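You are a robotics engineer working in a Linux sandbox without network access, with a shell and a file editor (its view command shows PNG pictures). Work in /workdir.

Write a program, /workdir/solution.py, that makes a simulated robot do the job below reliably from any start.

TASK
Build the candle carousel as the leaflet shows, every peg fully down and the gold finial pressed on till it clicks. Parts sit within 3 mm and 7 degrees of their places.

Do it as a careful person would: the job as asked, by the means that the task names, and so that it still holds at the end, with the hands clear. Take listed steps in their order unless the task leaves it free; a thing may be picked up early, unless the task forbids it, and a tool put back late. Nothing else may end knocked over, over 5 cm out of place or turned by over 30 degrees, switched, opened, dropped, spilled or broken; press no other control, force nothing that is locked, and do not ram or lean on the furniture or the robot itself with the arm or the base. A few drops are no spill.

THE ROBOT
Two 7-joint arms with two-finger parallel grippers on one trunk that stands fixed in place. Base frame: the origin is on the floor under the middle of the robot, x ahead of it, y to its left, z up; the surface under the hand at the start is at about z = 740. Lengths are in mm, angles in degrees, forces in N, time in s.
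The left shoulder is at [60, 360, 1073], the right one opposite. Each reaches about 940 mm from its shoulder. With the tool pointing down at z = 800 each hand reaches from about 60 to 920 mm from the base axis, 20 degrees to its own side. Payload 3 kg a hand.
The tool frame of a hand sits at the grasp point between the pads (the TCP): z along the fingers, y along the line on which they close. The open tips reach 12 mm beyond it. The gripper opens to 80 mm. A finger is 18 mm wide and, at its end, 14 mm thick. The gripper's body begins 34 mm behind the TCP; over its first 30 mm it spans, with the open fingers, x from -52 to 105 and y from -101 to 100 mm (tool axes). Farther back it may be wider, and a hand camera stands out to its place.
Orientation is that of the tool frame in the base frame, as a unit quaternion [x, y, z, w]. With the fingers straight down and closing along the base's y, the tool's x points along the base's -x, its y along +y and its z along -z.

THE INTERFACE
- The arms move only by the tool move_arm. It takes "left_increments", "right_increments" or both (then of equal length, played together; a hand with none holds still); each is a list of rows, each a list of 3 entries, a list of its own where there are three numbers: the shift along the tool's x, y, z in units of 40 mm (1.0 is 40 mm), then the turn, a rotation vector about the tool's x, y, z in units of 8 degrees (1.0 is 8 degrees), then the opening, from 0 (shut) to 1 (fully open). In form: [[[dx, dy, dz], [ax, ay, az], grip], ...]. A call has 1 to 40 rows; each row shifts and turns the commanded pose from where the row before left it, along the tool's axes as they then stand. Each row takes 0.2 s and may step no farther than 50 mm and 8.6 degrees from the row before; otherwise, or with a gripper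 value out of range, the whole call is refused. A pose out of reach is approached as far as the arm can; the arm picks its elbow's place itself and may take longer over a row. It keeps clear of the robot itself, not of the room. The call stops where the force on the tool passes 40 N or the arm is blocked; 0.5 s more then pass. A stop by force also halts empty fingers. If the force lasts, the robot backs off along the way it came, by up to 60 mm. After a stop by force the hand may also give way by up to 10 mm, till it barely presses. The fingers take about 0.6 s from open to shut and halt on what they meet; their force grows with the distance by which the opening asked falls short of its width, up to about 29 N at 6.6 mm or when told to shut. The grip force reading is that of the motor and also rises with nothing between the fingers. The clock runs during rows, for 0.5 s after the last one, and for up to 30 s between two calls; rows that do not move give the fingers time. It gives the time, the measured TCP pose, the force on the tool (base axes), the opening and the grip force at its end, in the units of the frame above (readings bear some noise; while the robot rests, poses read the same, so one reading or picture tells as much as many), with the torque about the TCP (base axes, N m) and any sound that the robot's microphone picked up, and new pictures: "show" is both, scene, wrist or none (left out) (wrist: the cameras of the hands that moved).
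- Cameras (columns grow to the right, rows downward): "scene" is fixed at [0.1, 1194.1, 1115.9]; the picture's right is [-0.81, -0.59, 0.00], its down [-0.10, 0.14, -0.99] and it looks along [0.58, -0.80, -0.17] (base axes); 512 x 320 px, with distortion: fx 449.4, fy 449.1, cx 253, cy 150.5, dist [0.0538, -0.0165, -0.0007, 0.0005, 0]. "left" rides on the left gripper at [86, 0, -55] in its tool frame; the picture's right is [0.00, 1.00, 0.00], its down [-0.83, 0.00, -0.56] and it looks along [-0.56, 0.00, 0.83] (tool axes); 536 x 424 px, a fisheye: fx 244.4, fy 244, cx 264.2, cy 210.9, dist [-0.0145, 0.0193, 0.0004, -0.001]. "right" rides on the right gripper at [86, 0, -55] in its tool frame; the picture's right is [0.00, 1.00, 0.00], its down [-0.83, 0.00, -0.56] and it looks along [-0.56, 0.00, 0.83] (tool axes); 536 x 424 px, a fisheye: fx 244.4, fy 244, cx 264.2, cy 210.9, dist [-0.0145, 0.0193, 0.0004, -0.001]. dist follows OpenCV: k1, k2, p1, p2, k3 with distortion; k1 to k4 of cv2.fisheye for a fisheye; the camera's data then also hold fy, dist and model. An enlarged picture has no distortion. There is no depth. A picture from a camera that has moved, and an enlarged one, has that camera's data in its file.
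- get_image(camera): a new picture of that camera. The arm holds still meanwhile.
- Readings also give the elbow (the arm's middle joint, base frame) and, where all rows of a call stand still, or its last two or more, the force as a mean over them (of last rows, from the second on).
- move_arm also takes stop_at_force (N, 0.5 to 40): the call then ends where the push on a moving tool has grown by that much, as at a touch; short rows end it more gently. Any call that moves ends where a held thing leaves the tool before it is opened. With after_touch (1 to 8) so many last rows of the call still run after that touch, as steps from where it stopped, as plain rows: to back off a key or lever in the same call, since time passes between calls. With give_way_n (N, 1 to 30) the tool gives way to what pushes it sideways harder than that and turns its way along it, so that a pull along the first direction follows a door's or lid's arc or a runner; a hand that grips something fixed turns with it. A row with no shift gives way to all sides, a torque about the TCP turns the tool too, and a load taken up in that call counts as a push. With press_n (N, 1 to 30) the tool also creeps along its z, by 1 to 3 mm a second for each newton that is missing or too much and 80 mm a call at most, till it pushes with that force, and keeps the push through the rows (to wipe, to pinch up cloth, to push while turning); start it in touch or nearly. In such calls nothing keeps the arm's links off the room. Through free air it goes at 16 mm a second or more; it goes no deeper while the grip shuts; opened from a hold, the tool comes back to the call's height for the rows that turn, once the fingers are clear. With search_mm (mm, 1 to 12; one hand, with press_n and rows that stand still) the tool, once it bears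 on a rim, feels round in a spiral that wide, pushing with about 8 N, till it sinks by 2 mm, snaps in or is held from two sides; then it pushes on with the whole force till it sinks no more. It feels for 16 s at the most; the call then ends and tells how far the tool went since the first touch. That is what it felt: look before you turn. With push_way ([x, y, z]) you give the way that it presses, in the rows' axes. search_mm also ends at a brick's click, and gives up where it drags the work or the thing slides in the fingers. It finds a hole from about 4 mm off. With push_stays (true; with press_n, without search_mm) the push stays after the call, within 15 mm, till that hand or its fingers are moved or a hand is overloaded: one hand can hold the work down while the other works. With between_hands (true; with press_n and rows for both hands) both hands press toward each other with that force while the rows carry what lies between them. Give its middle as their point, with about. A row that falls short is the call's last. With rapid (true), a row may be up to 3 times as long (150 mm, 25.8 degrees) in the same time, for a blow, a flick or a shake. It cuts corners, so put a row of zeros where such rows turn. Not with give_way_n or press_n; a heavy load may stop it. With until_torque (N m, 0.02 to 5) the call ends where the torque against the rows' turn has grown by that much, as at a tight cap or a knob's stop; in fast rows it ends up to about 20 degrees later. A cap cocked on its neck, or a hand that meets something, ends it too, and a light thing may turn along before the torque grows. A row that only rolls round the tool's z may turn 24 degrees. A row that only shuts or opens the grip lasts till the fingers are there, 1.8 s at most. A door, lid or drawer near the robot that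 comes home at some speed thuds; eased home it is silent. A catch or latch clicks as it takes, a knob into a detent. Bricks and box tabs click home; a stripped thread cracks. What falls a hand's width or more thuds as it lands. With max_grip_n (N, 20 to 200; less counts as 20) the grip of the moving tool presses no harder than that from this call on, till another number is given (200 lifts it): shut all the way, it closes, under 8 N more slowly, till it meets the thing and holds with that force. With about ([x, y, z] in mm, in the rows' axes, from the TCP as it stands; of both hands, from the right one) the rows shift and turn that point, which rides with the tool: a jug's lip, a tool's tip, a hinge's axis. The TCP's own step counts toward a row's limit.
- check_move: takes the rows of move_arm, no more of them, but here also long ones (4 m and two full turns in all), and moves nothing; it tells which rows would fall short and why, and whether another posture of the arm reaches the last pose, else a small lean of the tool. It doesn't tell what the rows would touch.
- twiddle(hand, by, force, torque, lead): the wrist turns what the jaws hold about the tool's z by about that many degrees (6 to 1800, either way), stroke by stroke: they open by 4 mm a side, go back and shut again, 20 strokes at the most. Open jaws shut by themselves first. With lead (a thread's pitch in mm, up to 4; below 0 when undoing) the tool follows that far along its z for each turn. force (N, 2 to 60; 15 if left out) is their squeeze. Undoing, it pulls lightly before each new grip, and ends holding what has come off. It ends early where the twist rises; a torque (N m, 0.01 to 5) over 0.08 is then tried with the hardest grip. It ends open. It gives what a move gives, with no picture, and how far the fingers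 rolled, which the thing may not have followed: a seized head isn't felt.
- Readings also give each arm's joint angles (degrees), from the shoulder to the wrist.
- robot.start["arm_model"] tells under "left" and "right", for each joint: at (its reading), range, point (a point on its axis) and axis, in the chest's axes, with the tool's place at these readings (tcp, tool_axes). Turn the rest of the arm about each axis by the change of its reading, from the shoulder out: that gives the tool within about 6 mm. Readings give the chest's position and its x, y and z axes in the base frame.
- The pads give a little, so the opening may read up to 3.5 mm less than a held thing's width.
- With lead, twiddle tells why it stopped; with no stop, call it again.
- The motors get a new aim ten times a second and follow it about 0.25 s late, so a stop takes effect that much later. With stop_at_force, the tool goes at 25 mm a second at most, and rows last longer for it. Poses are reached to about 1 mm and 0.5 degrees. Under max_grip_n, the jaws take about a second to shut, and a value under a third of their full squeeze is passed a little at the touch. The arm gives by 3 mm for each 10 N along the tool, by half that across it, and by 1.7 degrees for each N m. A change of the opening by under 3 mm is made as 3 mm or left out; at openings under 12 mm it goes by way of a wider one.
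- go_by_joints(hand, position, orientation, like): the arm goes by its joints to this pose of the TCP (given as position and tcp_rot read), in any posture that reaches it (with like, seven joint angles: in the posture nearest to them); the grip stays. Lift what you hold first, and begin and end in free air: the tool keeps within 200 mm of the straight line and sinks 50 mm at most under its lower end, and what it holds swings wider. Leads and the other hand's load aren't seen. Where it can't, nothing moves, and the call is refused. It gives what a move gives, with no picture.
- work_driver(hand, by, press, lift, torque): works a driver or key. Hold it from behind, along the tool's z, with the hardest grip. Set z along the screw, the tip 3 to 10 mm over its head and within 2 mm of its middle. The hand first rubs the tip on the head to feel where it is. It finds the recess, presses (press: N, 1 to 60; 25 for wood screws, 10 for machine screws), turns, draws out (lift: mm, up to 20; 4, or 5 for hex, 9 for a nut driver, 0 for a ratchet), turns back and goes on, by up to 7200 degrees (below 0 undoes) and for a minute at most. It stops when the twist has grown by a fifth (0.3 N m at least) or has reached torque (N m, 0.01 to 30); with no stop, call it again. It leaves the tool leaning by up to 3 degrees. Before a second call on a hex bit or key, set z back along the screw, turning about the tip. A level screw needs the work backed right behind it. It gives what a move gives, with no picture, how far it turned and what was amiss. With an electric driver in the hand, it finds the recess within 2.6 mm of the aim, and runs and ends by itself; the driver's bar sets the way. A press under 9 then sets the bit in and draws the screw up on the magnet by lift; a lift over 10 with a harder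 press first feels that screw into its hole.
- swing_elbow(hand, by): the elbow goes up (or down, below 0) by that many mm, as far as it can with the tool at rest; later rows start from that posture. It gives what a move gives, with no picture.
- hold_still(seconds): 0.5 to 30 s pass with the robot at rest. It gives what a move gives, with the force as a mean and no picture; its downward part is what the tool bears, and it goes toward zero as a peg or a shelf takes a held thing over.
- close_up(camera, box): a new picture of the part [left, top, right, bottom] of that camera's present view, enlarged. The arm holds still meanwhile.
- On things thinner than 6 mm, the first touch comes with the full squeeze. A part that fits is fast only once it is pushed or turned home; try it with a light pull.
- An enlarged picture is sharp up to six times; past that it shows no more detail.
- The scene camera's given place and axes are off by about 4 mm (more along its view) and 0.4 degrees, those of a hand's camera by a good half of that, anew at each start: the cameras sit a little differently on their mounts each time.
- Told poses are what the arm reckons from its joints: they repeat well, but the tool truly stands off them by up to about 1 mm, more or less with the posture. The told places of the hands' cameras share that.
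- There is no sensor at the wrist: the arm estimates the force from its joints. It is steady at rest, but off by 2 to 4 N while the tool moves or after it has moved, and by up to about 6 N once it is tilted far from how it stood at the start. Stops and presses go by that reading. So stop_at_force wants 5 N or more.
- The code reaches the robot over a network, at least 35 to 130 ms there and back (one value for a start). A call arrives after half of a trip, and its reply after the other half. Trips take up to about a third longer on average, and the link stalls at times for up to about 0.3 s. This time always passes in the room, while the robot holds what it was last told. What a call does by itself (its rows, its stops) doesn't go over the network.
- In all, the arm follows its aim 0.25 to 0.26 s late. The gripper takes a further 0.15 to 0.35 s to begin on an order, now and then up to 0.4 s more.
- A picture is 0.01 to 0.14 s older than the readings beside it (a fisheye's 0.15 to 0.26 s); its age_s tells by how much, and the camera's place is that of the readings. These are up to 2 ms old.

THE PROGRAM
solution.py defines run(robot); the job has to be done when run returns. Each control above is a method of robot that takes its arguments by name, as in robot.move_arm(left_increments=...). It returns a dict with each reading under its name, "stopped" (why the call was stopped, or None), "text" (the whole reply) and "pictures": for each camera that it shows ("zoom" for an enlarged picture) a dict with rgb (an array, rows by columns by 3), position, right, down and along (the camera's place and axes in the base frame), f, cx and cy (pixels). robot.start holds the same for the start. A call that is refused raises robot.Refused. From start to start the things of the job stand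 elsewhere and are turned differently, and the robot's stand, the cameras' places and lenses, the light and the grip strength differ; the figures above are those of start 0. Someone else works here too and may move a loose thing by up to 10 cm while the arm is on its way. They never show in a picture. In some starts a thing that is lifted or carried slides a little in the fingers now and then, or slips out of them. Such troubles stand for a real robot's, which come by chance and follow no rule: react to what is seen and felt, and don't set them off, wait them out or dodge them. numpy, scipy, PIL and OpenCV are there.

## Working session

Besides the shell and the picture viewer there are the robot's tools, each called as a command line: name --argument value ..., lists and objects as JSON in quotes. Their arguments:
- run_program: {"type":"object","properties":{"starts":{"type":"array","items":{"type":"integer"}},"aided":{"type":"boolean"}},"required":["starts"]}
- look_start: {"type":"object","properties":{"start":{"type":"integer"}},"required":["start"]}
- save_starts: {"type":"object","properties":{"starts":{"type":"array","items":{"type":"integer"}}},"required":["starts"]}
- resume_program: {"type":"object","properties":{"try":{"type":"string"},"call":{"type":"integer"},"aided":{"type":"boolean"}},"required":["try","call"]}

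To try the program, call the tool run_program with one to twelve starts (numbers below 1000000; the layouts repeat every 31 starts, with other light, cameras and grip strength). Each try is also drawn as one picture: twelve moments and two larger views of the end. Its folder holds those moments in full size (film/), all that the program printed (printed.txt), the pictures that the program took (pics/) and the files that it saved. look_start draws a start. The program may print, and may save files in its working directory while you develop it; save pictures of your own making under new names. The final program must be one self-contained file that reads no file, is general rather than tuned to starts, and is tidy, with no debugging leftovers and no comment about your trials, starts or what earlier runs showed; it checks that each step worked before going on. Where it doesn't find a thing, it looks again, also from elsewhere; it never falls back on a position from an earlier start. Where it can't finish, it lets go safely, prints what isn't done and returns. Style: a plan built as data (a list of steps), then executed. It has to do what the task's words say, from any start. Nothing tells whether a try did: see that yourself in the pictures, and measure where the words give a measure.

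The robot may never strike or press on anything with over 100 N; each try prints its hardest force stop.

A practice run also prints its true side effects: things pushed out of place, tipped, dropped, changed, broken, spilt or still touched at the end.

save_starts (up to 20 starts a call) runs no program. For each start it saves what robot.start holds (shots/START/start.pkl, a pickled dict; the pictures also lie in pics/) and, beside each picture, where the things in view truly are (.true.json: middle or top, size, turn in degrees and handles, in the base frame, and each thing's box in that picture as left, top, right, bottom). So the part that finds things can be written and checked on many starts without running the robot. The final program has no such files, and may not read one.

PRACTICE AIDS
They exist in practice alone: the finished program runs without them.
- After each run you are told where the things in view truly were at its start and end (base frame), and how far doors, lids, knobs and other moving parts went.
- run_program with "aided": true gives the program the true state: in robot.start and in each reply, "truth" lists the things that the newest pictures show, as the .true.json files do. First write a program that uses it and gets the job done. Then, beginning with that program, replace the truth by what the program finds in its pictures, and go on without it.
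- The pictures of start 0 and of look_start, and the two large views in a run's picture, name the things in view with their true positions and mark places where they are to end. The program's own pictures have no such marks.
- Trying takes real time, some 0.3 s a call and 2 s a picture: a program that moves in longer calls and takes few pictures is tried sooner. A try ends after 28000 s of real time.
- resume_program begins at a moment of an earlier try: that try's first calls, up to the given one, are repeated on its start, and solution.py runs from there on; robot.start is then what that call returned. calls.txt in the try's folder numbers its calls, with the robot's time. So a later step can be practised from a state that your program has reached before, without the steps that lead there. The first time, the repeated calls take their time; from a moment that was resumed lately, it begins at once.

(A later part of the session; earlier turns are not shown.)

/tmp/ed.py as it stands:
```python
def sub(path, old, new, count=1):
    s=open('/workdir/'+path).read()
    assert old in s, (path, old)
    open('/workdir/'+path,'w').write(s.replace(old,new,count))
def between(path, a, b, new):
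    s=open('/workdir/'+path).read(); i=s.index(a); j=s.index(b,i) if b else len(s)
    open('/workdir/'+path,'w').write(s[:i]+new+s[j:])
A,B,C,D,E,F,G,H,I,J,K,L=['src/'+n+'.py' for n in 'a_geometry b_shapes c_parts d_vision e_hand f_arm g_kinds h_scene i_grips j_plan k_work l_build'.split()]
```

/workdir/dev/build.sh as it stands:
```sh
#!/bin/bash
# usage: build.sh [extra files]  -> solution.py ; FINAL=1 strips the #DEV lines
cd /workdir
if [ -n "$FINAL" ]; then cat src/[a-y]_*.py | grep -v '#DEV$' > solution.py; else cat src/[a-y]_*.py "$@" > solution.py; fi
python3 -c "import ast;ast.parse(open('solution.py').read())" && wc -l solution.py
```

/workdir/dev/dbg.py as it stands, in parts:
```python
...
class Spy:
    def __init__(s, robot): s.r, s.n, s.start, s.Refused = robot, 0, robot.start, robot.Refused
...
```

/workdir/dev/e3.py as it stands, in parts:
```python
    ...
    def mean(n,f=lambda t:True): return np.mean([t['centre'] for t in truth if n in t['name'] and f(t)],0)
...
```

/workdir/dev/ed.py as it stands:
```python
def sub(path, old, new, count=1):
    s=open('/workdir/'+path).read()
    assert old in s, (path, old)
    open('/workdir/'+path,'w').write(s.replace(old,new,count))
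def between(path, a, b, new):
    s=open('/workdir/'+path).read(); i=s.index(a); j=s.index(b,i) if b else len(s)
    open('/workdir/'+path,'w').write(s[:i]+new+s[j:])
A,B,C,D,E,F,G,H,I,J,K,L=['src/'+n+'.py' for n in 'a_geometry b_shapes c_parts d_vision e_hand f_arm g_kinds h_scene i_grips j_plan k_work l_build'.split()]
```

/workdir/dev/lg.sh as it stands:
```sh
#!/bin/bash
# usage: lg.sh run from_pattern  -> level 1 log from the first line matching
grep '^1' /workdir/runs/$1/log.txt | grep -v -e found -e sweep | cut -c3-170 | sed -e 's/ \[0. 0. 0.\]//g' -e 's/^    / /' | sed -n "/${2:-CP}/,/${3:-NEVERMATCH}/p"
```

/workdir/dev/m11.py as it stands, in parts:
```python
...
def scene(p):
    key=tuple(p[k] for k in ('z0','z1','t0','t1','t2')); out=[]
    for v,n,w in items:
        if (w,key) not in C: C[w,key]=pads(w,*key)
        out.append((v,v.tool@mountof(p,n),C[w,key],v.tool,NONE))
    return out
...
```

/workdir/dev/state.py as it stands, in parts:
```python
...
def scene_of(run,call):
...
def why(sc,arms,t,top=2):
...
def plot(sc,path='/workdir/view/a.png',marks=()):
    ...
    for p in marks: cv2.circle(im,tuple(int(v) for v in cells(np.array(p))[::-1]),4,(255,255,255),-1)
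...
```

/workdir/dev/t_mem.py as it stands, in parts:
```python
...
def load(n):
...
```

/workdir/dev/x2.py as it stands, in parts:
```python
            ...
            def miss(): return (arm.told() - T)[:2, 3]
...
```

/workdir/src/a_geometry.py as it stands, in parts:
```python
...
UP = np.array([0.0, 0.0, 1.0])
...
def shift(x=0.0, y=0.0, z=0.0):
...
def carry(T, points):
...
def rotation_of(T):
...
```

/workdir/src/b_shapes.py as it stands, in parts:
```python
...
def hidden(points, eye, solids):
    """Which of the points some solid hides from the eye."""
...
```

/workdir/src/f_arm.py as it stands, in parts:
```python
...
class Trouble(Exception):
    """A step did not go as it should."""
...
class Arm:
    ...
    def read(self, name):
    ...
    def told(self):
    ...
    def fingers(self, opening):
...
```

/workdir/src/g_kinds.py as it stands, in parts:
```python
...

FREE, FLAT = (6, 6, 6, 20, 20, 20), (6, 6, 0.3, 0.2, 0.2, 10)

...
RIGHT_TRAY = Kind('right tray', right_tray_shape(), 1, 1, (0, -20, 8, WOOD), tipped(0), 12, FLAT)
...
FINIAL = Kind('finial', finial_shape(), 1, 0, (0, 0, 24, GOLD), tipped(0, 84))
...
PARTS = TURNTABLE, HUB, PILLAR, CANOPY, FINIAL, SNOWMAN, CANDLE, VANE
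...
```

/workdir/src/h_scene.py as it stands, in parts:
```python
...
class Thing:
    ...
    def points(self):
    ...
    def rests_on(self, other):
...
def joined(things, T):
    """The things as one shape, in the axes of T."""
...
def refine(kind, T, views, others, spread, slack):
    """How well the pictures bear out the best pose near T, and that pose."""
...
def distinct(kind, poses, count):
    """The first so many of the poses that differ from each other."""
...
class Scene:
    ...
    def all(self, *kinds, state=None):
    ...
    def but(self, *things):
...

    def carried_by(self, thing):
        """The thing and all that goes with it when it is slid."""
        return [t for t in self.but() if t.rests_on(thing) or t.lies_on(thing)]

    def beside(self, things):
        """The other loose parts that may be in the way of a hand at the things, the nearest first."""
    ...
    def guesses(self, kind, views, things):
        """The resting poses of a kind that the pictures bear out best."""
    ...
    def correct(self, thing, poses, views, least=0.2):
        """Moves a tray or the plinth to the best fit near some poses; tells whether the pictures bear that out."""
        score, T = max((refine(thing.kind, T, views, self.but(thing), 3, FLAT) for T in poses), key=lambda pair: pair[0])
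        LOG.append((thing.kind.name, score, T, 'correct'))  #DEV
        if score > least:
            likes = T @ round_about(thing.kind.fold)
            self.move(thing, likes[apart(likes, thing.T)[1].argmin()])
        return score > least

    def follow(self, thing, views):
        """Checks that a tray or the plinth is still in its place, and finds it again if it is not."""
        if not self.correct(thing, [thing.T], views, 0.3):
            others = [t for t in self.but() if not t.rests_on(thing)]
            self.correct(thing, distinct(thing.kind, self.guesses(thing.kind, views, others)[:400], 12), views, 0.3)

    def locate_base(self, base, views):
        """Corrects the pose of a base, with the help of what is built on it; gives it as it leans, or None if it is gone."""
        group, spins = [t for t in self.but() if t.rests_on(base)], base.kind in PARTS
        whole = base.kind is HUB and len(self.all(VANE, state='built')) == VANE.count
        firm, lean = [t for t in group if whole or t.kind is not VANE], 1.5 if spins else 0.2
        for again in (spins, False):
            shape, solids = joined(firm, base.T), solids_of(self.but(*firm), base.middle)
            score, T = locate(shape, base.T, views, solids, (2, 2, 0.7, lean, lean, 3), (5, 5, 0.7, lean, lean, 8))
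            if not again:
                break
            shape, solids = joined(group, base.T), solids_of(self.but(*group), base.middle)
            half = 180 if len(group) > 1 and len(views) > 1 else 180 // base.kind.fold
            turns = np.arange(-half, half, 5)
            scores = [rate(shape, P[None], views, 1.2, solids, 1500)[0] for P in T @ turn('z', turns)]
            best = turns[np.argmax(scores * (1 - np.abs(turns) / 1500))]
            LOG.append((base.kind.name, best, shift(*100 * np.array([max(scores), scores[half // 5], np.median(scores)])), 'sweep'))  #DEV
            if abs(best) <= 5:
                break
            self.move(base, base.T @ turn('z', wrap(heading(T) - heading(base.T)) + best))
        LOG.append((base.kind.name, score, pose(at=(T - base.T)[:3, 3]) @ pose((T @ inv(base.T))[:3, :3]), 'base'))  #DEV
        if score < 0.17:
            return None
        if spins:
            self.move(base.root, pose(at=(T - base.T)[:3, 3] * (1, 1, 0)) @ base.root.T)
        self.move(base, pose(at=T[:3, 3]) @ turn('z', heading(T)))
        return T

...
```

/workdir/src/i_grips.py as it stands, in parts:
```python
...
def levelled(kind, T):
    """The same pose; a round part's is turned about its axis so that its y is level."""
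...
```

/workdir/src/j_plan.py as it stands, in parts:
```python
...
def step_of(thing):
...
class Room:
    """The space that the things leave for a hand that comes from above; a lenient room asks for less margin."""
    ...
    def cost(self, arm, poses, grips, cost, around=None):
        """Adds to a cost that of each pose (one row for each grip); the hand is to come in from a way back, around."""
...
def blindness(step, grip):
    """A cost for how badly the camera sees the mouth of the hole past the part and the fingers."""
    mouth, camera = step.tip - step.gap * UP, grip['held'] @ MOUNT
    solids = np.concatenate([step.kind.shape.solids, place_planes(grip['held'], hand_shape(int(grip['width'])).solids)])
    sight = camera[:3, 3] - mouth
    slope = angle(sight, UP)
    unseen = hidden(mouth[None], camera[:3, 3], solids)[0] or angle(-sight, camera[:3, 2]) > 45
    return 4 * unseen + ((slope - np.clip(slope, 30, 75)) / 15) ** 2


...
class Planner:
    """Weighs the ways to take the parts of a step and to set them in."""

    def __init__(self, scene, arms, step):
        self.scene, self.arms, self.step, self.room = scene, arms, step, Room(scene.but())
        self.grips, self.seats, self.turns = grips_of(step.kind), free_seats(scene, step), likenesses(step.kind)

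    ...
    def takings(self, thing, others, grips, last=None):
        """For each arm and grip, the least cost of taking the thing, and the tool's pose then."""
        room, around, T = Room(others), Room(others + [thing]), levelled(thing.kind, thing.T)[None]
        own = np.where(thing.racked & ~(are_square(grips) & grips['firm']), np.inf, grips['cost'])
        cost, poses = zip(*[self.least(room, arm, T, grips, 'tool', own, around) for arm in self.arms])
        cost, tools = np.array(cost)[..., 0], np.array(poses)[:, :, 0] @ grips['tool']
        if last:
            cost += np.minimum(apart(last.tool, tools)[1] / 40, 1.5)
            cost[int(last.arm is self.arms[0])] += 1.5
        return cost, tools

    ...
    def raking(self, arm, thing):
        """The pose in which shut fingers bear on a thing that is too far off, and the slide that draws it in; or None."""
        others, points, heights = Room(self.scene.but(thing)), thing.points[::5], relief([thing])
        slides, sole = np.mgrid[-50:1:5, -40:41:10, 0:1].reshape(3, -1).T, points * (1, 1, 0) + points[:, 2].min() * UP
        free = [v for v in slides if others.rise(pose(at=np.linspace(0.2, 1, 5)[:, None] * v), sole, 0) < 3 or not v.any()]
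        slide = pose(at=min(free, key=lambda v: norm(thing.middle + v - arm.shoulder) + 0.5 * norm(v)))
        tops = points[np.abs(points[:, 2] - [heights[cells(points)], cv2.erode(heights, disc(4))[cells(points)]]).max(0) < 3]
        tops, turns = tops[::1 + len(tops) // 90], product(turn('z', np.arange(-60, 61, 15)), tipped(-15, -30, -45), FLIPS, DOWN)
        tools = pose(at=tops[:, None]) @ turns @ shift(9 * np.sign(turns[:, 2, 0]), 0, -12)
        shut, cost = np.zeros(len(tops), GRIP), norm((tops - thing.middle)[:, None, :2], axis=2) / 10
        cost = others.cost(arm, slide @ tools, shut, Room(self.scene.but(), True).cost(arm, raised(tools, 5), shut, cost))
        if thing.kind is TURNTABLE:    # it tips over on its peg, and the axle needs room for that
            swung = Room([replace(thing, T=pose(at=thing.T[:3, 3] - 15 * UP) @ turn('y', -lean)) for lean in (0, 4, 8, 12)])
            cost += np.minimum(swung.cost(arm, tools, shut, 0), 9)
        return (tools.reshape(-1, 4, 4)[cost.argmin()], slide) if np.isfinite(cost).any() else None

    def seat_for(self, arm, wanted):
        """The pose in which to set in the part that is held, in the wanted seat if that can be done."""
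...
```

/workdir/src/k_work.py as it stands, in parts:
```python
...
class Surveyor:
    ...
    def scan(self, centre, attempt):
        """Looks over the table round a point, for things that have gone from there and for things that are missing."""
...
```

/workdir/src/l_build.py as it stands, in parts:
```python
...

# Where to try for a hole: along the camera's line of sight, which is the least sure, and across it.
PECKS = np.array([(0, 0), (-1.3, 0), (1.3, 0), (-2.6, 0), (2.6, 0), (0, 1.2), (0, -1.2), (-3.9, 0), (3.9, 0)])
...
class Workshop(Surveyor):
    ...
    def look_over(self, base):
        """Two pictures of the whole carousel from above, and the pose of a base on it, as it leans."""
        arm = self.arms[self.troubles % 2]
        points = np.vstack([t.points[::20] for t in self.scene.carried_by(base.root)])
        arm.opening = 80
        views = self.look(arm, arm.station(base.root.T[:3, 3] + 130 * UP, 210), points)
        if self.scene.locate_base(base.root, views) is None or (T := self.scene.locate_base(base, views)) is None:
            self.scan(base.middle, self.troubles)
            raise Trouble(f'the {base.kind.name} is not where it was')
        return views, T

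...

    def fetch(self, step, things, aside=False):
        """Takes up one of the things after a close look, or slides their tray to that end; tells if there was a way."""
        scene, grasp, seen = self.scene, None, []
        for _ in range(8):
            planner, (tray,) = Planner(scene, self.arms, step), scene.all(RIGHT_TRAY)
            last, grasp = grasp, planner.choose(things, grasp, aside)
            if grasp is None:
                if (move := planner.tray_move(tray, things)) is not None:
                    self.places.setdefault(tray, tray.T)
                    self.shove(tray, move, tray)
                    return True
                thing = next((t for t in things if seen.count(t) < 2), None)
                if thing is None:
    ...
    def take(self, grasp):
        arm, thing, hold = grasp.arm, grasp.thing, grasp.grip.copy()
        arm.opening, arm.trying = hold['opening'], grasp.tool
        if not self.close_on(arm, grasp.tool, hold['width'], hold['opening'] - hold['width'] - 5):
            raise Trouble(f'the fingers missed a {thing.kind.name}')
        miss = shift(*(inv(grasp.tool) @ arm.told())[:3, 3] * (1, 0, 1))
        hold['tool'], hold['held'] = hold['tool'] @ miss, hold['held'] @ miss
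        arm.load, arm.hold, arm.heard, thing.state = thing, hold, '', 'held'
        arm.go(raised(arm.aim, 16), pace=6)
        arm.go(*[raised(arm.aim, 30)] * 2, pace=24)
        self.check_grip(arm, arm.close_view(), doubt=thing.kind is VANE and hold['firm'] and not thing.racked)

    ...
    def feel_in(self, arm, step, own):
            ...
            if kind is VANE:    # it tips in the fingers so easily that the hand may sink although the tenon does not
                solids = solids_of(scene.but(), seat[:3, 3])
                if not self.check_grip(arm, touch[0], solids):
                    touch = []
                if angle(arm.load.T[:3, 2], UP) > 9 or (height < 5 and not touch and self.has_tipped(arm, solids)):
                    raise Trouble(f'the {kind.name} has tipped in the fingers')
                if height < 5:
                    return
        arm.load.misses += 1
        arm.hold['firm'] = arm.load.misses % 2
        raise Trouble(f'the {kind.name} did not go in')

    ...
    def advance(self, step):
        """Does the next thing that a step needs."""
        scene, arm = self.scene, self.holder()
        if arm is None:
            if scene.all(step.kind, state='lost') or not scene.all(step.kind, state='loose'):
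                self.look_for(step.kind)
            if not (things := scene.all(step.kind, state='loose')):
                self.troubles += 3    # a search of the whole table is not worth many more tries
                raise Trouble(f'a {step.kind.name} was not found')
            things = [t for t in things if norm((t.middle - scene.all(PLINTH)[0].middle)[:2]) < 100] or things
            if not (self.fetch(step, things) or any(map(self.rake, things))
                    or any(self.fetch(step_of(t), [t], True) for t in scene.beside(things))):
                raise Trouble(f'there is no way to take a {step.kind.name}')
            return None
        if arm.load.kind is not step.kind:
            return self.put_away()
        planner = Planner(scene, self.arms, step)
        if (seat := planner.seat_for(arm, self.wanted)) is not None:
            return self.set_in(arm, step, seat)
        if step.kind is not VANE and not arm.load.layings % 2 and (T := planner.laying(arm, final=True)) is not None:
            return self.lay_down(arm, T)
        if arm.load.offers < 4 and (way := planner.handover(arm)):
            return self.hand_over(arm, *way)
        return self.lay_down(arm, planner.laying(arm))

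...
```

```bash
cd /workdir; ls runs/032_start169/v55*; cat dev/show.py; python dev/show.py 032_start169 2 1 model 552 554 2>&1 | tail -3; dev/lg.sh 032_start169 "CP 650" | head -70
```

```text
runs/032_start169/v550.pkl
runs/032_start169/v553.pkl
runs/032_start169/v555.pkl
# usage: show.py run_dir cols scale plain|model n1 n2 ...   -> view/a.png
exec(open('/workdir/dev/data.py').read())
KN={k.name:k for k in FITTINGS+PARTS}
def load_view(run,n):
    pic,T,hand,tool,side,st=pickle.load(open(f'/workdir/runs/{run}/v{n}.pkl','rb'))
    v=View(pic,T,hand,tool); v.side=side; v.st=st
    v.things=[Thing(KN[n],T,s) for n,T,s,b in st['things']]
    for m,o,l,g in st['arms']:
        if l is not None and tool is not None and (m is st['arms'][side=='right'][0]): v.things[l].T=tool@inv(g['held'])
    return v
def draw3(v,things,scale=1.):
    im=cv2.resize(bgr(v),None,fx=scale,fy=scale,interpolation=cv2.INTER_AREA if scale<1 else cv2.INTER_CUBIC)
    for t in things:
        rows=edges_in(v,t.kind.shape,t.T,solids_of([o for o in things if o is not t],t.middle))
        for q in ((v.project(rows[:,:3])+.5)*scale-.5).round().astype(int): im[q[1],q[0]]=(0,255,0) if t.kind is not TURNTABLE else (255,0,255)
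    return im
if __name__=='__main__':
    run,cols,scale,mode=sys.argv[1:5]; ims=[]
    for n in sys.argv[5:]:
        v=load_view(run,n); ims.append(draw3(v,v.things if mode=='model' else [],float(scale)))
    grid(ims,int(cols),labels=sys.argv[5:])
    pic,T,hand,tool,side,st=pickle.load(open(f'/workdir/runs/{run}/v{n}.pkl','rb'))
                                        ~~~~^^^^^^^^^^^^^^^^^^^^^^^^^^^^^^^^^^^^^^
FileNotFoundError: [Errno 2] No such file or directory: '/workdir/runs/032_start169/v552.pkl'
CP 650 lay_down  [ 589. -256.  770.] z [-0.45 -0.28  0.85] real 3000 MB (414, 344)
CP 656 fetch ['vane']  real 3052 MB (414, 344)
 reach    right hand would fall short: row 10, 11, 12, 13, 14, 15, 16, 17, 18 (row 10: joint 5, 6 at its end (1 is at the shoulder); short by 22.0 mm and 5.0 degrees
CP 657 unwind   real 3054 MB (414, 344)
  #659 t1116.0 r n0 [ 620.6 -540.1 1139.7] F[-0.3 -0.2 -0.2] w23.2 q[-21   5   3 102   0  73 -18]    JOINTS
 review vane 0.75 [ 588.8 -255.1  760.3] [-22.6 -29.4 133.7]
 again vane 0.78 [ 588.9 -255.2  760.5] [-24.  -28.8 133.6]
 over? vane -0.10 [ 588.7 -255.1  760.8] [-24.2 -28.7 133.7]
CP 667 take  left vane at [ 550. -219.  756.] tilt 15 twist 16 w9 firm True [23.  0. 13.] real 3111 MB (414, 344)
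 grip w8.3 vane 0.67 [-0.1  0.1  1.2] [ 0.9 -2.3  0. ]
CP 675 set_in ['vane'] [602. 110. 892.] tilt 2 blind 0.0 real 3141 MB (414, 344)
 grip w8.3 vane 0.62 [-0.  -0.1  0. ] [-0.1  0.1  0.1]
 base hub 0.53 [-0.1  1.5  0.4] [-1.9 -0.  -0.6]
 down 0.0 0.0  vane -0.13 [ 0.2 -0.6 -0. ]
 grip w8.3 vane 0.53 [ 0.  -0.1 -0. ] [-0.2  0.   0.1]
 seated vane 0.63 [-0.4 -0.1  0.3] [1.2 1.8 0.2]
CP 686 inspect   real 3214 MB (414, 344)
 base plinth 0.44 [-0.5 -0.   0.4] [-0.1  0.1  0.5]
 base hub 0.56 [ 0.4  0.1 -0.3] [-0.   0.5 -0.5]
 inspect 0.99 finial 0.66 [ 0.  -0.2 -1.3] [-0.4 -0.1 -0. ]
 inspect 0.69 candle 0.63 [-4.7 -0.4  0.3] [-0.8  5.4 -2.2]
 inspect 0.69 candle 0.68 [-5.1  0.7  1.1] [0.9 6.1 0.3]
 inspect 0.69 candle 0.64 [-0.6 -0.5 -0.5] [-0.2  0.3 -0. ]
 inspect 0.90 vane 0.65 [-0.1 -0.1 -0.3] [-0.8 -0.3 -0. ]
 inspect 0.90 vane 0.62 [ 0.1 -0.1 -0.6] [-1.3 -0.3  0. ]
 inspect 0.90 vane 0.56 [-0.3  0.   0.3] [-0.3 -0.2  0. ]
 inspect 0.90 vane 0.54 [-0.3  0.   0.3] [-0.5 -0.1  0. ]
 inspect 0.90 vane 0.65 [ 0.  -0.  -0.4] [-0.3 -0.2  0. ]
 inspect 0.90 vane 0.57 [-0.2 -0.4  0. ] [-1.2 -0.2  0.1]
CP 691 true_up   real 3229 MB (414, 344)
 base plinth 0.42 [-0.5 -0.1  0.3] [-0.1  0.1  0. ]
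 base hub 0.56 [ 0.4  0.2 -0.2] [-0.   0.4 -0. ]
 heading lean 0.4 hub 2.51
CP 695 shove ['hub', 'finial']  real 3258 MB (414, 344)
 base hub 0.52 [-0.   0.9 -1. ] [ 0.1  0.1 -0.3]
 base hub 0.50 [ 0.2 -0.  -0.1] [-0.  -0.  -0.2]
CP 710 put_away   real 3336 MB (426, 225)
```

```bash
cd /workdir; python dev/show.py 032_start169 2 1 model 553 555 2>&1 | tail -3
```

```text
(no output)
```

View /workdir/view/a.png

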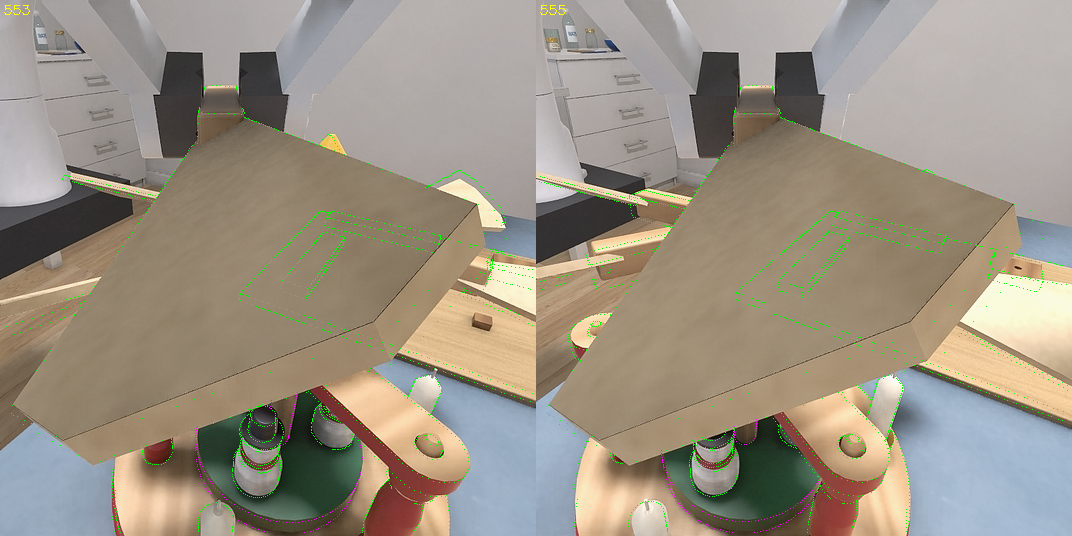

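```bash
cd /workdir; for f in runs/0[2-3]*_start*/log.txt; do grep '^1' $f | grep -A3 -e "set_in.*blind [1-9]" | grep -e set_in -e "base " | cut -c3-110 | sed "s|^|$(basename $(dirname $f)) |"; done | grep -v "^--" | awk '/set_in/{printf "\n%s", $0; next}{printf "  || %s %s %s", $2,$3,$4}' | sed 's/real.*MB ([0-9, ]*)\?//' | cut -c1-150 | tail -60
```

```text
027_start58 CP 423 set_in ['finial'] [625.  88. 893.] tilt 60 blind 1.0 real 2565  || base hub 0.79
027_start60 CP 71 set_in ['turntable'] [639. 102. 748.] tilt 15 blind 4.1 real 905  || base plinth 0.59
027_start63 CP 62 set_in ['turntable'] [684. -17. 748.] tilt 15 blind 4.1 real 877  || base plinth 0.57
027_start63 CP 130 set_in ['snowman'] [704. -38. 762.] tilt 75 blind 5.2 real 1139  || base turntable 0.53
027_start63 CP 353 set_in ['finial'] [683. -15. 893.] tilt 60 blind 1.0 real 2038  || base hub 0.71
027_start63 CP 453 set_in ['vane'] [687. -35. 893.] tilt 23 blind 1.0 real 2503  || base hub 0.61
027_start68 CP 75 set_in ['turntable'] [621.  93. 747.] tilt 15 blind 4.1 real 1054  || base plinth 0.55
027_start73 CP 75 set_in ['turntable'] [679.  -3. 747.] tilt 15 blind 4.1 real 1025  || base plinth 0.55
027_start73 CP 370 set_in ['canopy'] [679.  -2. 840.] tilt 0 blind 4.2 real 2182  || base plinth 0.39
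027_start83 CP 75 set_in ['turntable'] [686.   1. 748.] tilt 30 blind 4.0 real 953  || base plinth 0.54
027_start83 CP 191 set_in ['snowman'] [682.  31. 763.] tilt 74 blind 5.3 real 1329  || base turntable 0.60
027_start83 CP 444 set_in ['canopy'] [686.   2. 839.] tilt 0 blind 4.2 real 2341  || base plinth 0.30
028_start104 CP 75 set_in ['turntable'] [683.  -1. 747.] tilt 30 blind 4.0   || base plinth 0.60
028_start104 CP 170 set_in ['snowman'] [704. -23. 762.] tilt 75 blind 5.2   || base turntable 0.54
028_start116 CP 75 set_in ['turntable'] [681.  -5. 747.] tilt 15 blind 4.1   || base plinth 0.60
028_start74 CP 71 set_in ['turntable'] [637.  71. 748.] tilt 15 blind 4.1   || base plinth 0.48
028_start75 CP 75 set_in ['turntable'] [666. -24. 747.] tilt 15 blind 4.1   || base plinth 0.59
028_start75 CP 153 set_in ['snowman'] [636. -23. 763.] tilt 45 blind 6.4   || base turntable 0.52
028_start75 CP 470 set_in ['vane'] [667. -43. 893.] tilt 22 blind 1.0   || base hub 0.54
028_start80 CP 62 set_in ['turntable'] [689.  -1. 747.] tilt 30 blind 4.0   || base plinth 0.63
028_start88 CP 58 set_in ['turntable'] [634.  26. 748.] tilt 15 blind 4.1   || base plinth 0.57
029_start116 CP 75 set_in ['turntable'] [680.  -4. 747.] tilt 15 blind 4.1   || base plinth 0.60
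029_start126 CP 71 set_in ['turntable'] [642. 123. 747.] tilt 45 blind 4.0   || base plinth 0.51
029_start126 CP 158 set_in ['snowman'] [616. 108. 763.] tilt 74 blind 5.2   || base turntable 0.47
029_start126 CP 408 set_in ['vane'] [652. 140. 894.] tilt 24 blind 1.1   || base hub 0.75
029_start131 CP 75 set_in ['turntable'] [651. -47. 747.] tilt 15 blind 4.1   || base plinth 0.52
029_start131 CP 352 set_in ['canopy'] [651. -48. 841.] tilt 0 blind 4.1   || base plinth 0.33
029_start134 CP 58 set_in ['turntable'] [632.  19. 749.] tilt 15 blind 4.1   || base plinth 0.54
029_start134 CP 139 set_in ['snowman'] [641. -10. 763.] tilt 30 blind 5.1   || base turntable 0.45
029_start139 CP 100 set_in ['turntable'] [659.  38. 747.] tilt 15 blind 4.1   || base plinth 0.56
029_start139 CP 390 set_in ['canopy'] [660.  38. 839.] tilt 0 blind 4.1   || base plinth 0.42
029_start141 CP 62 set_in ['turntable'] [670. -26. 747.] tilt 15 blind 4.1   || base plinth 0.56
029_start144 CP 75 set_in ['turntable'] [609. 102. 747.] tilt 15 blind 4.1   || base plinth 0.59
029_start144 CP 145 set_in ['snowman'] [580.  96. 762.] tilt 45 blind 6.4   || base turntable 0.55
029_start74 CP 71 set_in ['turntable'] [642.  65. 748.] tilt 15 blind 4.1   || base plinth 0.48
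031_start128 CP 111 set_in ['turntable'] [640.  65. 747.] tilt 30 blind 4.0   || base plinth 0.58
032_start155 CP 71 set_in ['turntable'] [660.  39. 747.] tilt 30 blind 4.0   || base plinth 0.60
032_start155 CP 322 set_in ['canopy'] [661.  38. 840.] tilt 0 blind 4.2   || base plinth 0.38
032_start158 CP 71 set_in ['turntable'] [639. 101. 748.] tilt 15 blind 4.1   || base plinth 0.48
032_start158 CP 315 set_in ['canopy'] [640. 101. 840.] tilt 0 blind 4.2   || base plinth 0.39
032_start158 CP 518 set_in ['vane'] [642.  83. 893.] tilt 23 blind 1.0   || base hub 0.53
032_start163 CP 75 set_in ['turntable'] [622.  85. 747.] tilt 15 blind 4.1   || base plinth 0.53
032_start164 CP 58 set_in ['turntable'] [598.  67. 748.] tilt 15 blind 4.1   || base plinth 0.52
032_start164 CP 494 set_in ['vane'] [596.  87. 892.] tilt 34 blind 6.6   || base hub 0.45
032_start169 CP 98 set_in ['turntable'] [591. 128. 746.] tilt 15 blind 4.1   || base plinth 0.61
032_start169 CP 166 set_in ['snowman'] [593.  97. 763.] tilt 45 blind 6.3   || base turntable 0.35
032_start169 CP 386 set_in ['finial'] [592. 128. 893.] tilt 62 blind 1.2   || base hub 0.81
032_start169 CP 550 set_in ['vane'] [601. 111. 892.] tilt 23 blind 4.0   || base hub 0.12
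032_start169 CP 570 set_in ['vane'] [601. 111. 892.] tilt 23 blind 4.0   || base hub 0.12
032_start169 CP 590 set_in ['vane'] [601. 111. 892.] tilt 23 blind 4.0   || base hub 0.10
032_start169 CP 610 set_in ['vane'] [601. 111. 892.] tilt 23 blind 4.0   || base hub 0.11
032_start169 CP 630 set_in ['vane'] [602. 110. 892.] tilt 23 blind 4.0   || base hub 0.03
032_start177 CP 71 set_in ['turntable'] [643.  58. 747.] tilt 30 blind 4.0   || base plinth 0.64
032_start177 CP 116 set_in ['snowman'] [615.  48. 763.] tilt 45 blind 6.3   || base turntable 0.46
032_start177 CP 139 set_in ['snowman'] [666.  39. 762.] tilt 30 blind 5.1   || base turntable 0.61
032_start177 CP 317 set_in ['canopy'] [644.  57. 840.] tilt 0 blind 4.1   || base plinth 0.39
032_start179 CP 71 set_in ['turntable'] [638.  84. 747.] tilt 15 blind 4.1   || base plinth 0.59
032_start179 CP 326 set_in ['canopy'] [639.  84. 840.] tilt 0 blind 4.1   || base plinth 0.28
032_start183 CP 71 set_in ['turntable'] [684.   4. 747.] tilt 30 blind 4.0   || base plinth 0.58
032_start185 CP 62 set_in ['turntable'] [657.  -4. 748.] tilt 15 blind 4.1   || base plinth 0.62
```

```bash
cd /workdir; dev/lg.sh 032_start163 "fetch \['finial" "fetch \['vane" | head -70; python - <<'E'
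import json,glob
for f in sorted(glob.glob('shots/*/pics/*scene*.true.json'))[:3]+sorted(glob.glob('shots/*/*scene*.true.json'))[:3]:
    d=json.load(open(f)); print(f, str(d)[:700])
E
```

```text
CP 362 fetch ['finial']  real 1472 MB (414, 209)
 review finial 0.78 [ 720.4 -318.6  747.5] [ 103.1    0.9 -104.9]
 review finial 0.79 [ 720.4 -318.6  746.9] [ 102.9   -0.  -104.1]
CP 371 rake ['finial']  real 1503 MB (414, 209)
 TROUBLE there is no way to take a finial 0.00
CP 371 fetch ['finial']  real 1503 MB (414, 209)
 review finial 0.79 [ 720.4 -318.6  747.2] [ 103.     0.5 -104.6]
 review finial 0.78 [ 720.2 -318.6  748.2] [ 101.8   -3.2 -101.5]
CP 379 take  right finial at [ 703. -326.  750.] tilt 11 twist 30 w21 firm False [ 7.93  0.   30.52] real 1526 MB (414, 250)
 grip w20.0 finial 0.57 [  0.4 -15.    2.7] [-35.1  -2.    1.2]
CP 387 lay_down  [ 730. -341.  749.] z [-0.   -0.99  0.1 ] real 1555 MB (414, 250)
CP 392 fetch ['finial']  real 1580 MB (414, 209)
 review finial 0.80 [ 727.9 -341.8  747.9] [ 61.3 -70.2  76.9]
CP 397 take  right finial at [ 728. -361.  750.] tilt 39 twist 0 w21 firm True [-7.41  0.   26.41] real 1607 MB (414, 250)
 grip w19.4 finial 0.68 [-0.1  0.1  0.2] [0.2 0.3 0.2]
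CP 404 set_in ['finial'] [623.  84. 893.] tilt 45 blind 0.0 real 1633 MB (414, 250)
 grip w19.4 finial 0.47 [ 0.2 -0.   0. ] [-0.  -0.2  0. ]
 base hub 0.79 [ 0.1  0.9 -0.6] [ 0.2  0.  -0.1]
 down 0.0 0.0  finial 1.27 [ 0.3 -0.1 -0. ]
 seated finial 0.75 [ 0.3 -0.3  1.6] [-0.8 -0.2 -0. ]
CP 415 press ['finial', 'finial']  real 1697 MB (414, 250)
  #419 t730.2 r n19 [618.5  86.1 947. ] F[-0.3  0.2  3.5] w0.0 q[ 20  38  24  85 -18  59 -56] {'stop_at_force': 26} stopped in row 18 (right hand): the force on the too
 pressed snap finial -0.88
CP 421 fetch ['vane']  real 1738 MB (414, 209)
shots/0/pics/000_scene.true.json {'time_s': 0.0, 'things': [{'name': 'carousel plinth', 'centre': [740.0, 99.0, 756.0], 'size': [190.0, 190.0, 33.0], 'yaw': -93.0, 'tilt': 0, 'foot_top_z': [740.0, 773.0], 'box': [241, 182, 304, 208]}, {'name': 'carousel turntable', 'centre': [892.0, 527.0, 818.0], 'size': [89.0, 89.0, 140.0], 'yaw': 158.0, 'tilt': 0, 'foot_top_z': [748.0, 888.0], 'box': [103, 170, 142, 227]}, {'name': 'carousel snowman', 'centre': [610.0, 325.0, 778.0], 'size': [23.0, 23.0, 60.0], 'yaw': 141.0, 'tilt': 0, 'foot_top_z': [748.0, 808.0], 'box': [260, 202, 269, 226]}, {'name': 'carousel snowman', 'centre': [587.0, 283.0, 770.0], 'size': [23.0, 23.0, 60.0], 'yaw': 3.0, 'tilt': 0, 'foot_top_z': [740.0, 800.0], 'b
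shots/1/pics/000_scene.true.json {'time_s': 0.0, 'things': [{'name': 'carousel plinth', 'centre': [683.0, -17.0, 756.0], 'size': [190.0, 190.0, 33.0], 'yaw': 162.0, 'tilt': 0, 'foot_top_z': [740.0, 773.0], 'box': [231, 156, 267, 175]}, {'name': 'carousel turntable', 'centre': [839.0, 332.0, 819.0], 'size': [89.0, 89.0, 140.0], 'yaw': -92.0, 'tilt': 0, 'foot_top_z': [749.0, 889.0], 'box': [179, 162, 199, 190]}, {'name': 'carousel snowman', 'centre': [885.0, 437.0, 770.0], 'size': [23.0, 23.0, 60.0], 'yaw': 137.0, 'tilt': 0, 'foot_top_z': [740.0, 800.0], 'box': [165, 185, 170, 198]}, {'name': 'carousel snowman', 'centre': [583.0, 293.0, 753.0], 'size': [23.0, 23.0, 60.0], 'yaw': -87.0, 'tilt': 101, 'foot_top_z': [732.0, 774.0
shots/10/pics/000_scene.true.json {'time_s': 0.0, 'things': [{'name': 'carousel plinth', 'centre': [632.0, 19.0, 756.0], 'size': [190.0, 190.0, 33.0], 'yaw': 138.0, 'tilt': 0, 'foot_top_z': [740.0, 773.0], 'box': [214, 155, 273, 190]}, {'name': 'carousel turntable', 'centre': [757.0, 457.0, 807.0], 'size': [89.0, 89.0, 140.0], 'yaw': -178.0, 'tilt': 18, 'foot_top_z': [722.0, 893.0], 'box': [117, 203, 157, 254]}, {'name': 'carousel snowman', 'centre': [773.0, 275.0, 778.0], 'size': [23.0, 23.0, 60.0], 'yaw': 24.0, 'tilt': 0, 'foot_top_z': [748.0, 808.0], 'box': [159, 185, 168, 205]}, {'name': 'carousel snowman', 'centre': [562.0, 269.0, 778.0], 'size': [23.0, 23.0, 60.0], 'yaw': 109.0, 'tilt': 0, 'foot_top_z': [748.0, 808.0],
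```

```bash
cd /workdir; cat > /tmp/t163.py <<'E'
exec(open('/workdir/dev/state.py').read())
sc,arms=scene_of('032_start163',371)
t=sc.all(FINIAL)[0]
why(sc,arms,t,3)
for o in sc.but(t):
    if norm((o.middle-t.middle)[:2])<o.kind.radius+60: print(o.kind.name,o.T[:3,3].round(1),rotation_of(o.T).round(1))
plot(sc,marks=[t.middle])
E
python /tmp/t163.py; python dev/show.py 032_start163 2 1 model 370 366 2>&1 | tail -1; ls runs/032_start163/v3[67]*; cat runs/032_start163/*.txt | grep -i finial | head
```

```text
finial [ 702.76 -326.11  749.2 ] low 739.0 z [-0.92 -0.39  0.1 ] x [ 0.03 -0.31 -0.95]
 fine 264 closed,open,body,approach,arm [ 0  0 40 79] 198 fingers&body 0 all 0
     [-2.49 -2.51 24.56 19.38] 0.1 [ 8.  0. 25.] [-0.09 -0.04 -0.99] 21 [-9. 30. 12.] [ 694. -297.  745.]
     [-2.49 -2.51 24.56 19.38] 1.5 [-8.  0. 25.] [-0.09 -0.04 -0.99] 21 [  9. -30.  12.] [ 694. -297.  745.]
     [-2.93 -2.95 23.14 18.77] 1.1 [ 7.93  0.   25.52] [ 0.15  0.06 -0.99] 21 [ 9. 30. 12.] [ 680. -303.  744.]
 rough 4976 closed,open,body,approach,arm [  18    0  855 1604] 3126 fingers&body 0 all 0
     [ 1.09 -0.04 34.03 22.38] 0.6 [ 7.93 -0.26 30.45] [ 0.06  0.17 -0.98] 21 [ 4. 34. 12.] [ 665. -312.  747.]
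     [ 0.07 -0.55 33.52 21.62] 0.6 [ 7.93 -0.26 25.45] [ 0.06  0.17 -0.98] 21 [ 4. 34. 12.] [ 669. -310.  747.]
     [ 0.89 -0.57 29.69 20.14] 1.5 [ 7.93  0.26 30.45] [ 0.06  0.16 -0.98] 21 [-9. 34. 12.] [ 681. -361.  740.]
right tray [ 683.8 -178.7  739.1] [0.2 0.1 6.1]
FileNotFoundError: [Errno 2] No such file or directory: '/workdir/runs/032_start163/v370.pkl'
runs/032_start163/v362.pkl
runs/032_start163/v365.pkl
runs/032_start163/v367.pkl
runs/032_start163/v369.pkl
runs/032_start163/v371.pkl
runs/032_start163/v373.pkl
runs/032_start163/v375.pkl
runs/032_start163/v377.pkl
runs/032_start163/v379.pkl
1     found finial 0.57 [ 720.9 -318.   747.2] [ 104.5    7.  -109.6]
1 CP 362 fetch ['finial']  real 1472 MB (414, 209)
1     review finial 0.78 [ 720.4 -318.6  747.5] [ 103.1    0.9 -104.9]
1     review finial 0.79 [ 720.4 -318.6  746.9] [ 102.9   -0.  -104.1]
1 CP 371 rake ['finial']  real 1503 MB (414, 209)
1     TROUBLE there is no way to take a finial 0.00 [0. 0. 0.] [0. 0. 0.]
1 CP 371 fetch ['finial']  real 1503 MB (414, 209)
1     review finial 0.79 [ 720.4 -318.6  747.2] [ 103.     0.5 -104.6]
1     review finial 0.78 [ 720.2 -318.6  748.2] [ 101.8   -3.2 -101.5]
1 CP 379 take  right finial at [ 703. -326.  750.] tilt 11 twist 30 w21 firm False [ 7.93  0.   30.52] real 1526 MB (414, 250)
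```

```bash
cd /workdir; cat > /tmp/e.py <<'E'
exec(open('/workdir/dev/ed.py').read())
sub(G,"FREE, FLAT = (6, 6, 6, 20, 20, 20), (6, 6, 0.3, 0.2, 0.2, 10)","FREE, FLAT = (6, 6, 6, 20, 20, 20), (6, 6, 0.001, 0.001, 0.001, 10)    # how far a fit may shift and turn a thing")
sub(H,"""        score, T = max((refine(thing.kind, T, views, self.but(thing), 3, FLAT) for T in poses), key=lambda pair: pair[0])
""","""        group = self.built_on(thing)
        kind = replace(thing.kind, shape=joined(group, thing.T))
        score, T = max((refine(kind, T, views, self.but(*group), 3, FLAT) for T in poses), key=lambda pair: pair[0])
""")
sub(H,"""    def carried_by(self, thing):""","""    def built_on(self, thing):
        \"\"\"The thing and all that is built on it.\"\"\"
        return [t for t in self.but() if t.rests_on(thing)]

    def carried_by(self, thing):""")
sub(H,"""            others = [t for t in self.but() if not t.rests_on(thing)]
            self.correct(thing, distinct(thing.kind, self.guesses(thing.kind, views, others)[:400], 12), views, 0.3)""","""            guesses = self.guesses(thing.kind, views, self.but(*self.built_on(thing)))
            self.correct(thing, distinct(thing.kind, guesses[:400], 12), views, 0.3)""")
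sub(H,"group, spins = [t for t in self.but() if t.rests_on(base)], base.kind in PARTS","group, spins = self.built_on(base), base.kind in PARTS")
sub(J,"""    sight = camera[:3, 3] - mouth
""","""    base = carry(inv(step.seats[0]), step.base.points[::50]) - (step.depth + step.gap) * UP
    if hidden(base, camera[:3, 3], solids).mean() > 0.8:
        return np.inf
    sight = camera[:3, 3] - mouth
""")
sub(J,"""    \"\"\"A cost for how badly the camera sees the mouth of the hole past the part and the fingers.\"\"\"""","""    \"\"\"A cost for how badly the camera sees the base and the mouth of the hole past the part and the fingers.\"\"\"""")
sub(J,"""    def __init__(self, scene, arms, step):
        self.scene, self.arms, self.step, self.room = scene, arms, step, Room(scene.but())
""","""    def __init__(self, scene, arms, step, lenient=False):
        self.scene, self.arms, self.step, self.room, self.lenient = scene, arms, step, Room(scene.but()), lenient
""")
sub(J,"""        room, around, T = Room(others), Room(others + [thing]), levelled(thing.kind, thing.T)[None]
""","""        room, around = Room(others, self.lenient), Room(others + [thing], self.lenient)
        T = levelled(thing.kind, thing.T)[None]
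""")
sub(J,"""            cost += np.minimum(swung.cost(arm, tools, shut, 0), 9)
""","""            cost += np.minimum(swung.cost(arm, tools, shut, 0), 9)
        elif not slide[:3, 3].any():
            return None
""")
sub(L,"def fetch(self, step, things, aside=False):","def fetch(self, step, things, aside=False, lenient=False):")
sub(L,"planner, (tray,) = Planner(scene, self.arms, step), scene.all(RIGHT_TRAY)","planner, (tray,) = Planner(scene, self.arms, step, lenient), scene.all(RIGHT_TRAY)")
sub(L,"""                    or any(self.fetch(step_of(t), [t], True) for t in scene.beside(things))):""","""                    or any(self.fetch(step_of(t), [t], aside=True) for t in scene.beside(things))
                    or self.fetch(step, things, lenient=True)):""")
sub(L,"""            self.scan(base.middle, self.troubles)
            raise Trouble(f'the {base.kind.name} is not where it was')
        mouth =""","""            self.scan(base.middle, self.troubles)
            raise miss(arm, f'the {base.kind.name} is not where it was')
        mouth =""")
sub(L,"""        arm.load.misses += 1
        arm.hold['firm'] = arm.load.misses % 2
        raise Trouble(f'the {kind.name} did not go in')""","""        raise miss(arm, f'the {kind.name} did not go in')""")
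sub(L,"""# Where to try for a hole:""","""def miss(arm, words):
    \"\"\"The trouble that the part in a hand could not be set in; every second time, the grip on it is to be changed.\"\"\"
    arm.load.misses += 1
    arm.hold['firm'] &= bool(arm.load.misses % 2)
    return Trouble(words)


# Where to try for a hole:""")
sub(L,"""        miss = shift(*(inv(grasp.tool) @ arm.told())[:3, 3] * (1, 0, 1))
        hold['tool'], hold['held'] = hold['tool'] @ miss, hold['held'] @ miss""","""        off = shift(*(inv(grasp.tool) @ arm.told())[:3, 3] * (1, 0, 1))
        hold['tool'], hold['held'] = hold['tool'] @ off, hold['held'] @ off""")
E
python /tmp/e.py; dev/build.sh dev/dbg.py; grep -n -B12 -A22 "TROUBLE" runs/032_start177/log.txt | grep '^[0-9]*.1' | cut -c1-160 | head -60; cat dev/t_find.py | head -50; cat dev/par.sh; nproc
```

```text
2458 solution.py
661-1 CP 498 fetch ['vane']  real 2237 MB (391, 201)
666-1     review vane 0.12 [ 812.8 -300.7  759.8] [ 19.2 -35.4  91.3]
667-1     again vane 0.12 [ 812.8 -300.7  759.8] [ 19.2 -35.4  91.3]
668-1     over? vane 0.01 [ 814.3 -306.7  762.2] [-110.7 -113.4  -65.9]
669:1     TROUBLE a vane is not where it was 0.00 [0. 0. 0.] [0. 0. 0.]
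670-1 CP 503 look_for   real 2296 MB (391, 201)
671-1 CP 503 scan   real 2296 MB (391, 201)
676-1     correct right tray 0.53 [ 738.2 -202.8  740.2] [-0.3  0.7 -1.3]
677-1     found vane 0.63 [ 808.3 -292.5  758.8] [-31.2 -18.9  80.8]
678-1 CP 517 fetch ['vane']  real 2390 MB (391, 170)
681-2   #521 t931.9 r n5 [ 803.6 -265.7  814.8] F[-1.3 -0.3 -1.4] w33.7    
683-1     review vane 0.79 [ 808.9 -291.8  760.8] [-34.1 -17.9  80.7]
684-1     again vane 0.80 [ 809.  -291.9  760.6] [-34.4 -18.4  80.7]
685-1     over? vane -0.07 [ 809.  -291.9  760.6] [-34.3 -18.3  80.8]
686-1 CP 522 take  right vane at [ 815. -239.  757.] tilt 15 twist 22 w9 firm True [23.  0. 13.] real 2451 MB (391, 211)
691-2   #527 t944.4 r n3 [ 808.7 -267.1  785.7] F[-0.9 -0.5 -0.4] w8.2    
exec(open('dev/data.py').read())
import os
KN={k.name:k for k in FITTINGS+PARTS}
def load_scene(path):
    sc=Scene(); sc.table,l=pickle.load(open(path,'rb')); sc.things=[Thing(KN[n],T) for n,T in l]; return sc
def save_scene(sc,path): pickle.dump((sc.table,[(t.kind.name,t.T) for t in sc.things]),open(path,'wb'))
def errors(s,sc):
    out=''
    for t in truth_of(s):
        n=t['name'].split()[-1]
        if n not in KN: continue
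        c={'vane':(50,0,2),'snowman':(0,0,30),'turntable':(0,0,70),'hub':(0,0,16.5),'pillar':(0,0,52),'plinth':(0,0,16.5),'canopy':(17,0,4)}[n]
        e=[(norm(carry(x.T@S,c)-t['centre']),abs(angle(x.T[:3,2],UP)-t['tilt'])) for x in sc.all(KN[n]) for S in (round_about(3) if n=='canopy' else [SAME])]
        e=min(e,default=(99,99))
        if e[0]>5.5 or e[1]>7: out+=f' !{n}{t["centre"]} t{t["tilt"]} e={e[0]:.0f},{e[1]:.0f}'
    return out
if __name__=='__main__':
  ims=[]
  for s in map(int,sys.argv[2:]):
    over,V=views_of(s); VL,VR=V[:3],V[3:]
    f=f'/tmp/fit{s}.pkl'
    if not os.path.exists(f):
        sc=Scene(); sc.find_table(over)
        for k in FITTINGS: sc.search(k,over,.1)
        boards=sorted(sc.all(LEFT_TRAY,RIGHT_TRAY),key=lambda t:-t.T[1,3]); pl=sc.all(PLINTH)[0]; sc.things=sc.but(*boards,pl)
        for k,b,v in zip((LEFT_TRAY,RIGHT_TRAY),boards,(VL,VR)): sc.accept(k,product(b.T,round_about(2)),v[:2],3,FLAT,.2)
        sc.accept(PLINTH,product(pl.T,round_about(12)[:4]),VL[1:],3,FLAT,.2)
        save_scene(sc,f)
    sc=load_scene(f); line=f'{s}:'
    for k in PARTS:
        LOG.clear(); t=time.time(); sc.search(k,(VL if k in (TURNTABLE,PILLAR,CANOPY,SNOWMAN) else VR)[:2],.1)
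        line+=f' {k.name[:4]} {" ".join("%.0f"%(100*x[1]) for x in LOG if x[3])}|{100*max([x[1] for x in LOG if not x[3]],default=0):.0f}'
    print(line,errors(s,sc),'rolls',[(round(np.degrees(np.arctan2(x.T[2,1],x.T[2,2]))),round(np.degrees(np.arcsin(x.T[2,0])))) for x in sc.all(VANE) if x.T[2,2]<.99],flush=True); save_scene(sc,f'/tmp/scene{s}.pkl')
    for v in (VL[1],VR[1]): ims.append(cv2.rotate(draw2(v,sc.things,.6),cv2.ROTATE_90_COUNTERCLOCKWISE))
  grid(ims,4,sys.argv[1],flip=False)
#!/bin/bash
# usage: par.sh script starts...   (two processes)
cd /workdir; export OMP_NUM_THREADS=1; f=$1; shift; a=(); b=(); i=0
for s in "$@"; do if ((i++%2)); then b+=($s); else a+=($s); fi; done
timeout 560 python3 $f "${a[@]}" > /tmp/p1.txt 2>&1 & timeout 560 python3 $f "${b[@]}" > /tmp/p2.txt 2>&1; wait; cat /tmp/p1.txt /tmp/p2.txt
2
```

```bash
cd /workdir; ls runs/032_start177/v49* runs/032_start177/v50*; dev/lg.sh 032_start177 "CP 4[6-9][0-9]" "CP 503" | tail -22; python dev/show.py 032_start177 2 1 model 501 503 2>&1 | tail -1
```

```text
runs/032_start177/v49.pkl
runs/032_start177/v493.pkl
runs/032_start177/v501.pkl
runs/032_start177/v503.pkl
CP 463 take  right vane at [ 816. -148.  765.] tilt 18 twist 0 w9 firm True [18.52  0.   12.93] real 2069 MB (391, 229)
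 grip w8.5 vane 0.57 [ 0.2 -0.  -0.4] [-0.4 -1.1 -0.2]
CP 470 set_in ['vane'] [650.  40. 893.] tilt 16 blind 0.3 real 2087 MB (391, 229)
 grip w8.5 vane 0.65 [-0.1 -0.   0.2] [-0.1  0.3  0.1]
 base hub 0.56 [ 0.2 -0.7 -0.4] [-1.9  1.6  0.3]
 down 0.0 0.0  vane -1.12 [-0.2 -0.  -0. ]
 grip w8.5 vane 0.56 [0.  0.  0.1] [-0.   0.1 -0. ]
 seated vane 0.59 [0.7 0.4 0.5] [2.4 3.4 0.2]
CP 481 fetch ['vane']  real 2153 MB (391, 182)
 review vane 0.80 [ 558.7 -144.8  752.2] [-23.1  10.  -28.6]
 again vane 0.80 [ 558.7 -144.8  752.2] [-23.1  10.  -28.6]
 over? vane -0.09 [ 558.7 -144.8  752.2] [-23.   10.  -28.6]
CP 486 take  right vane at [ 606. -170.  753.] tilt 34 twist 22 w9 firm True [14.    0.    9.73] real 2175 MB (391, 243)
 grip w8.5 vane 0.66 [0.7 0.  0.9] [ 0.5 -4.5 -0.1]
CP 493 lay_down   real 2202 MB (391, 243)
CP 498 fetch ['vane']  real 2237 MB (391, 201)
 review vane 0.12 [ 812.8 -300.7  759.8] [ 19.2 -35.4  91.3]
 again vane 0.12 [ 812.8 -300.7  759.8] [ 19.2 -35.4  91.3]
 over? vane 0.01 [ 814.3 -306.7  762.2] [-110.7 -113.4  -65.9]
 TROUBLE a vane is not where it was 0.00
CP 503 look_for   real 2296 MB (391, 201)
```

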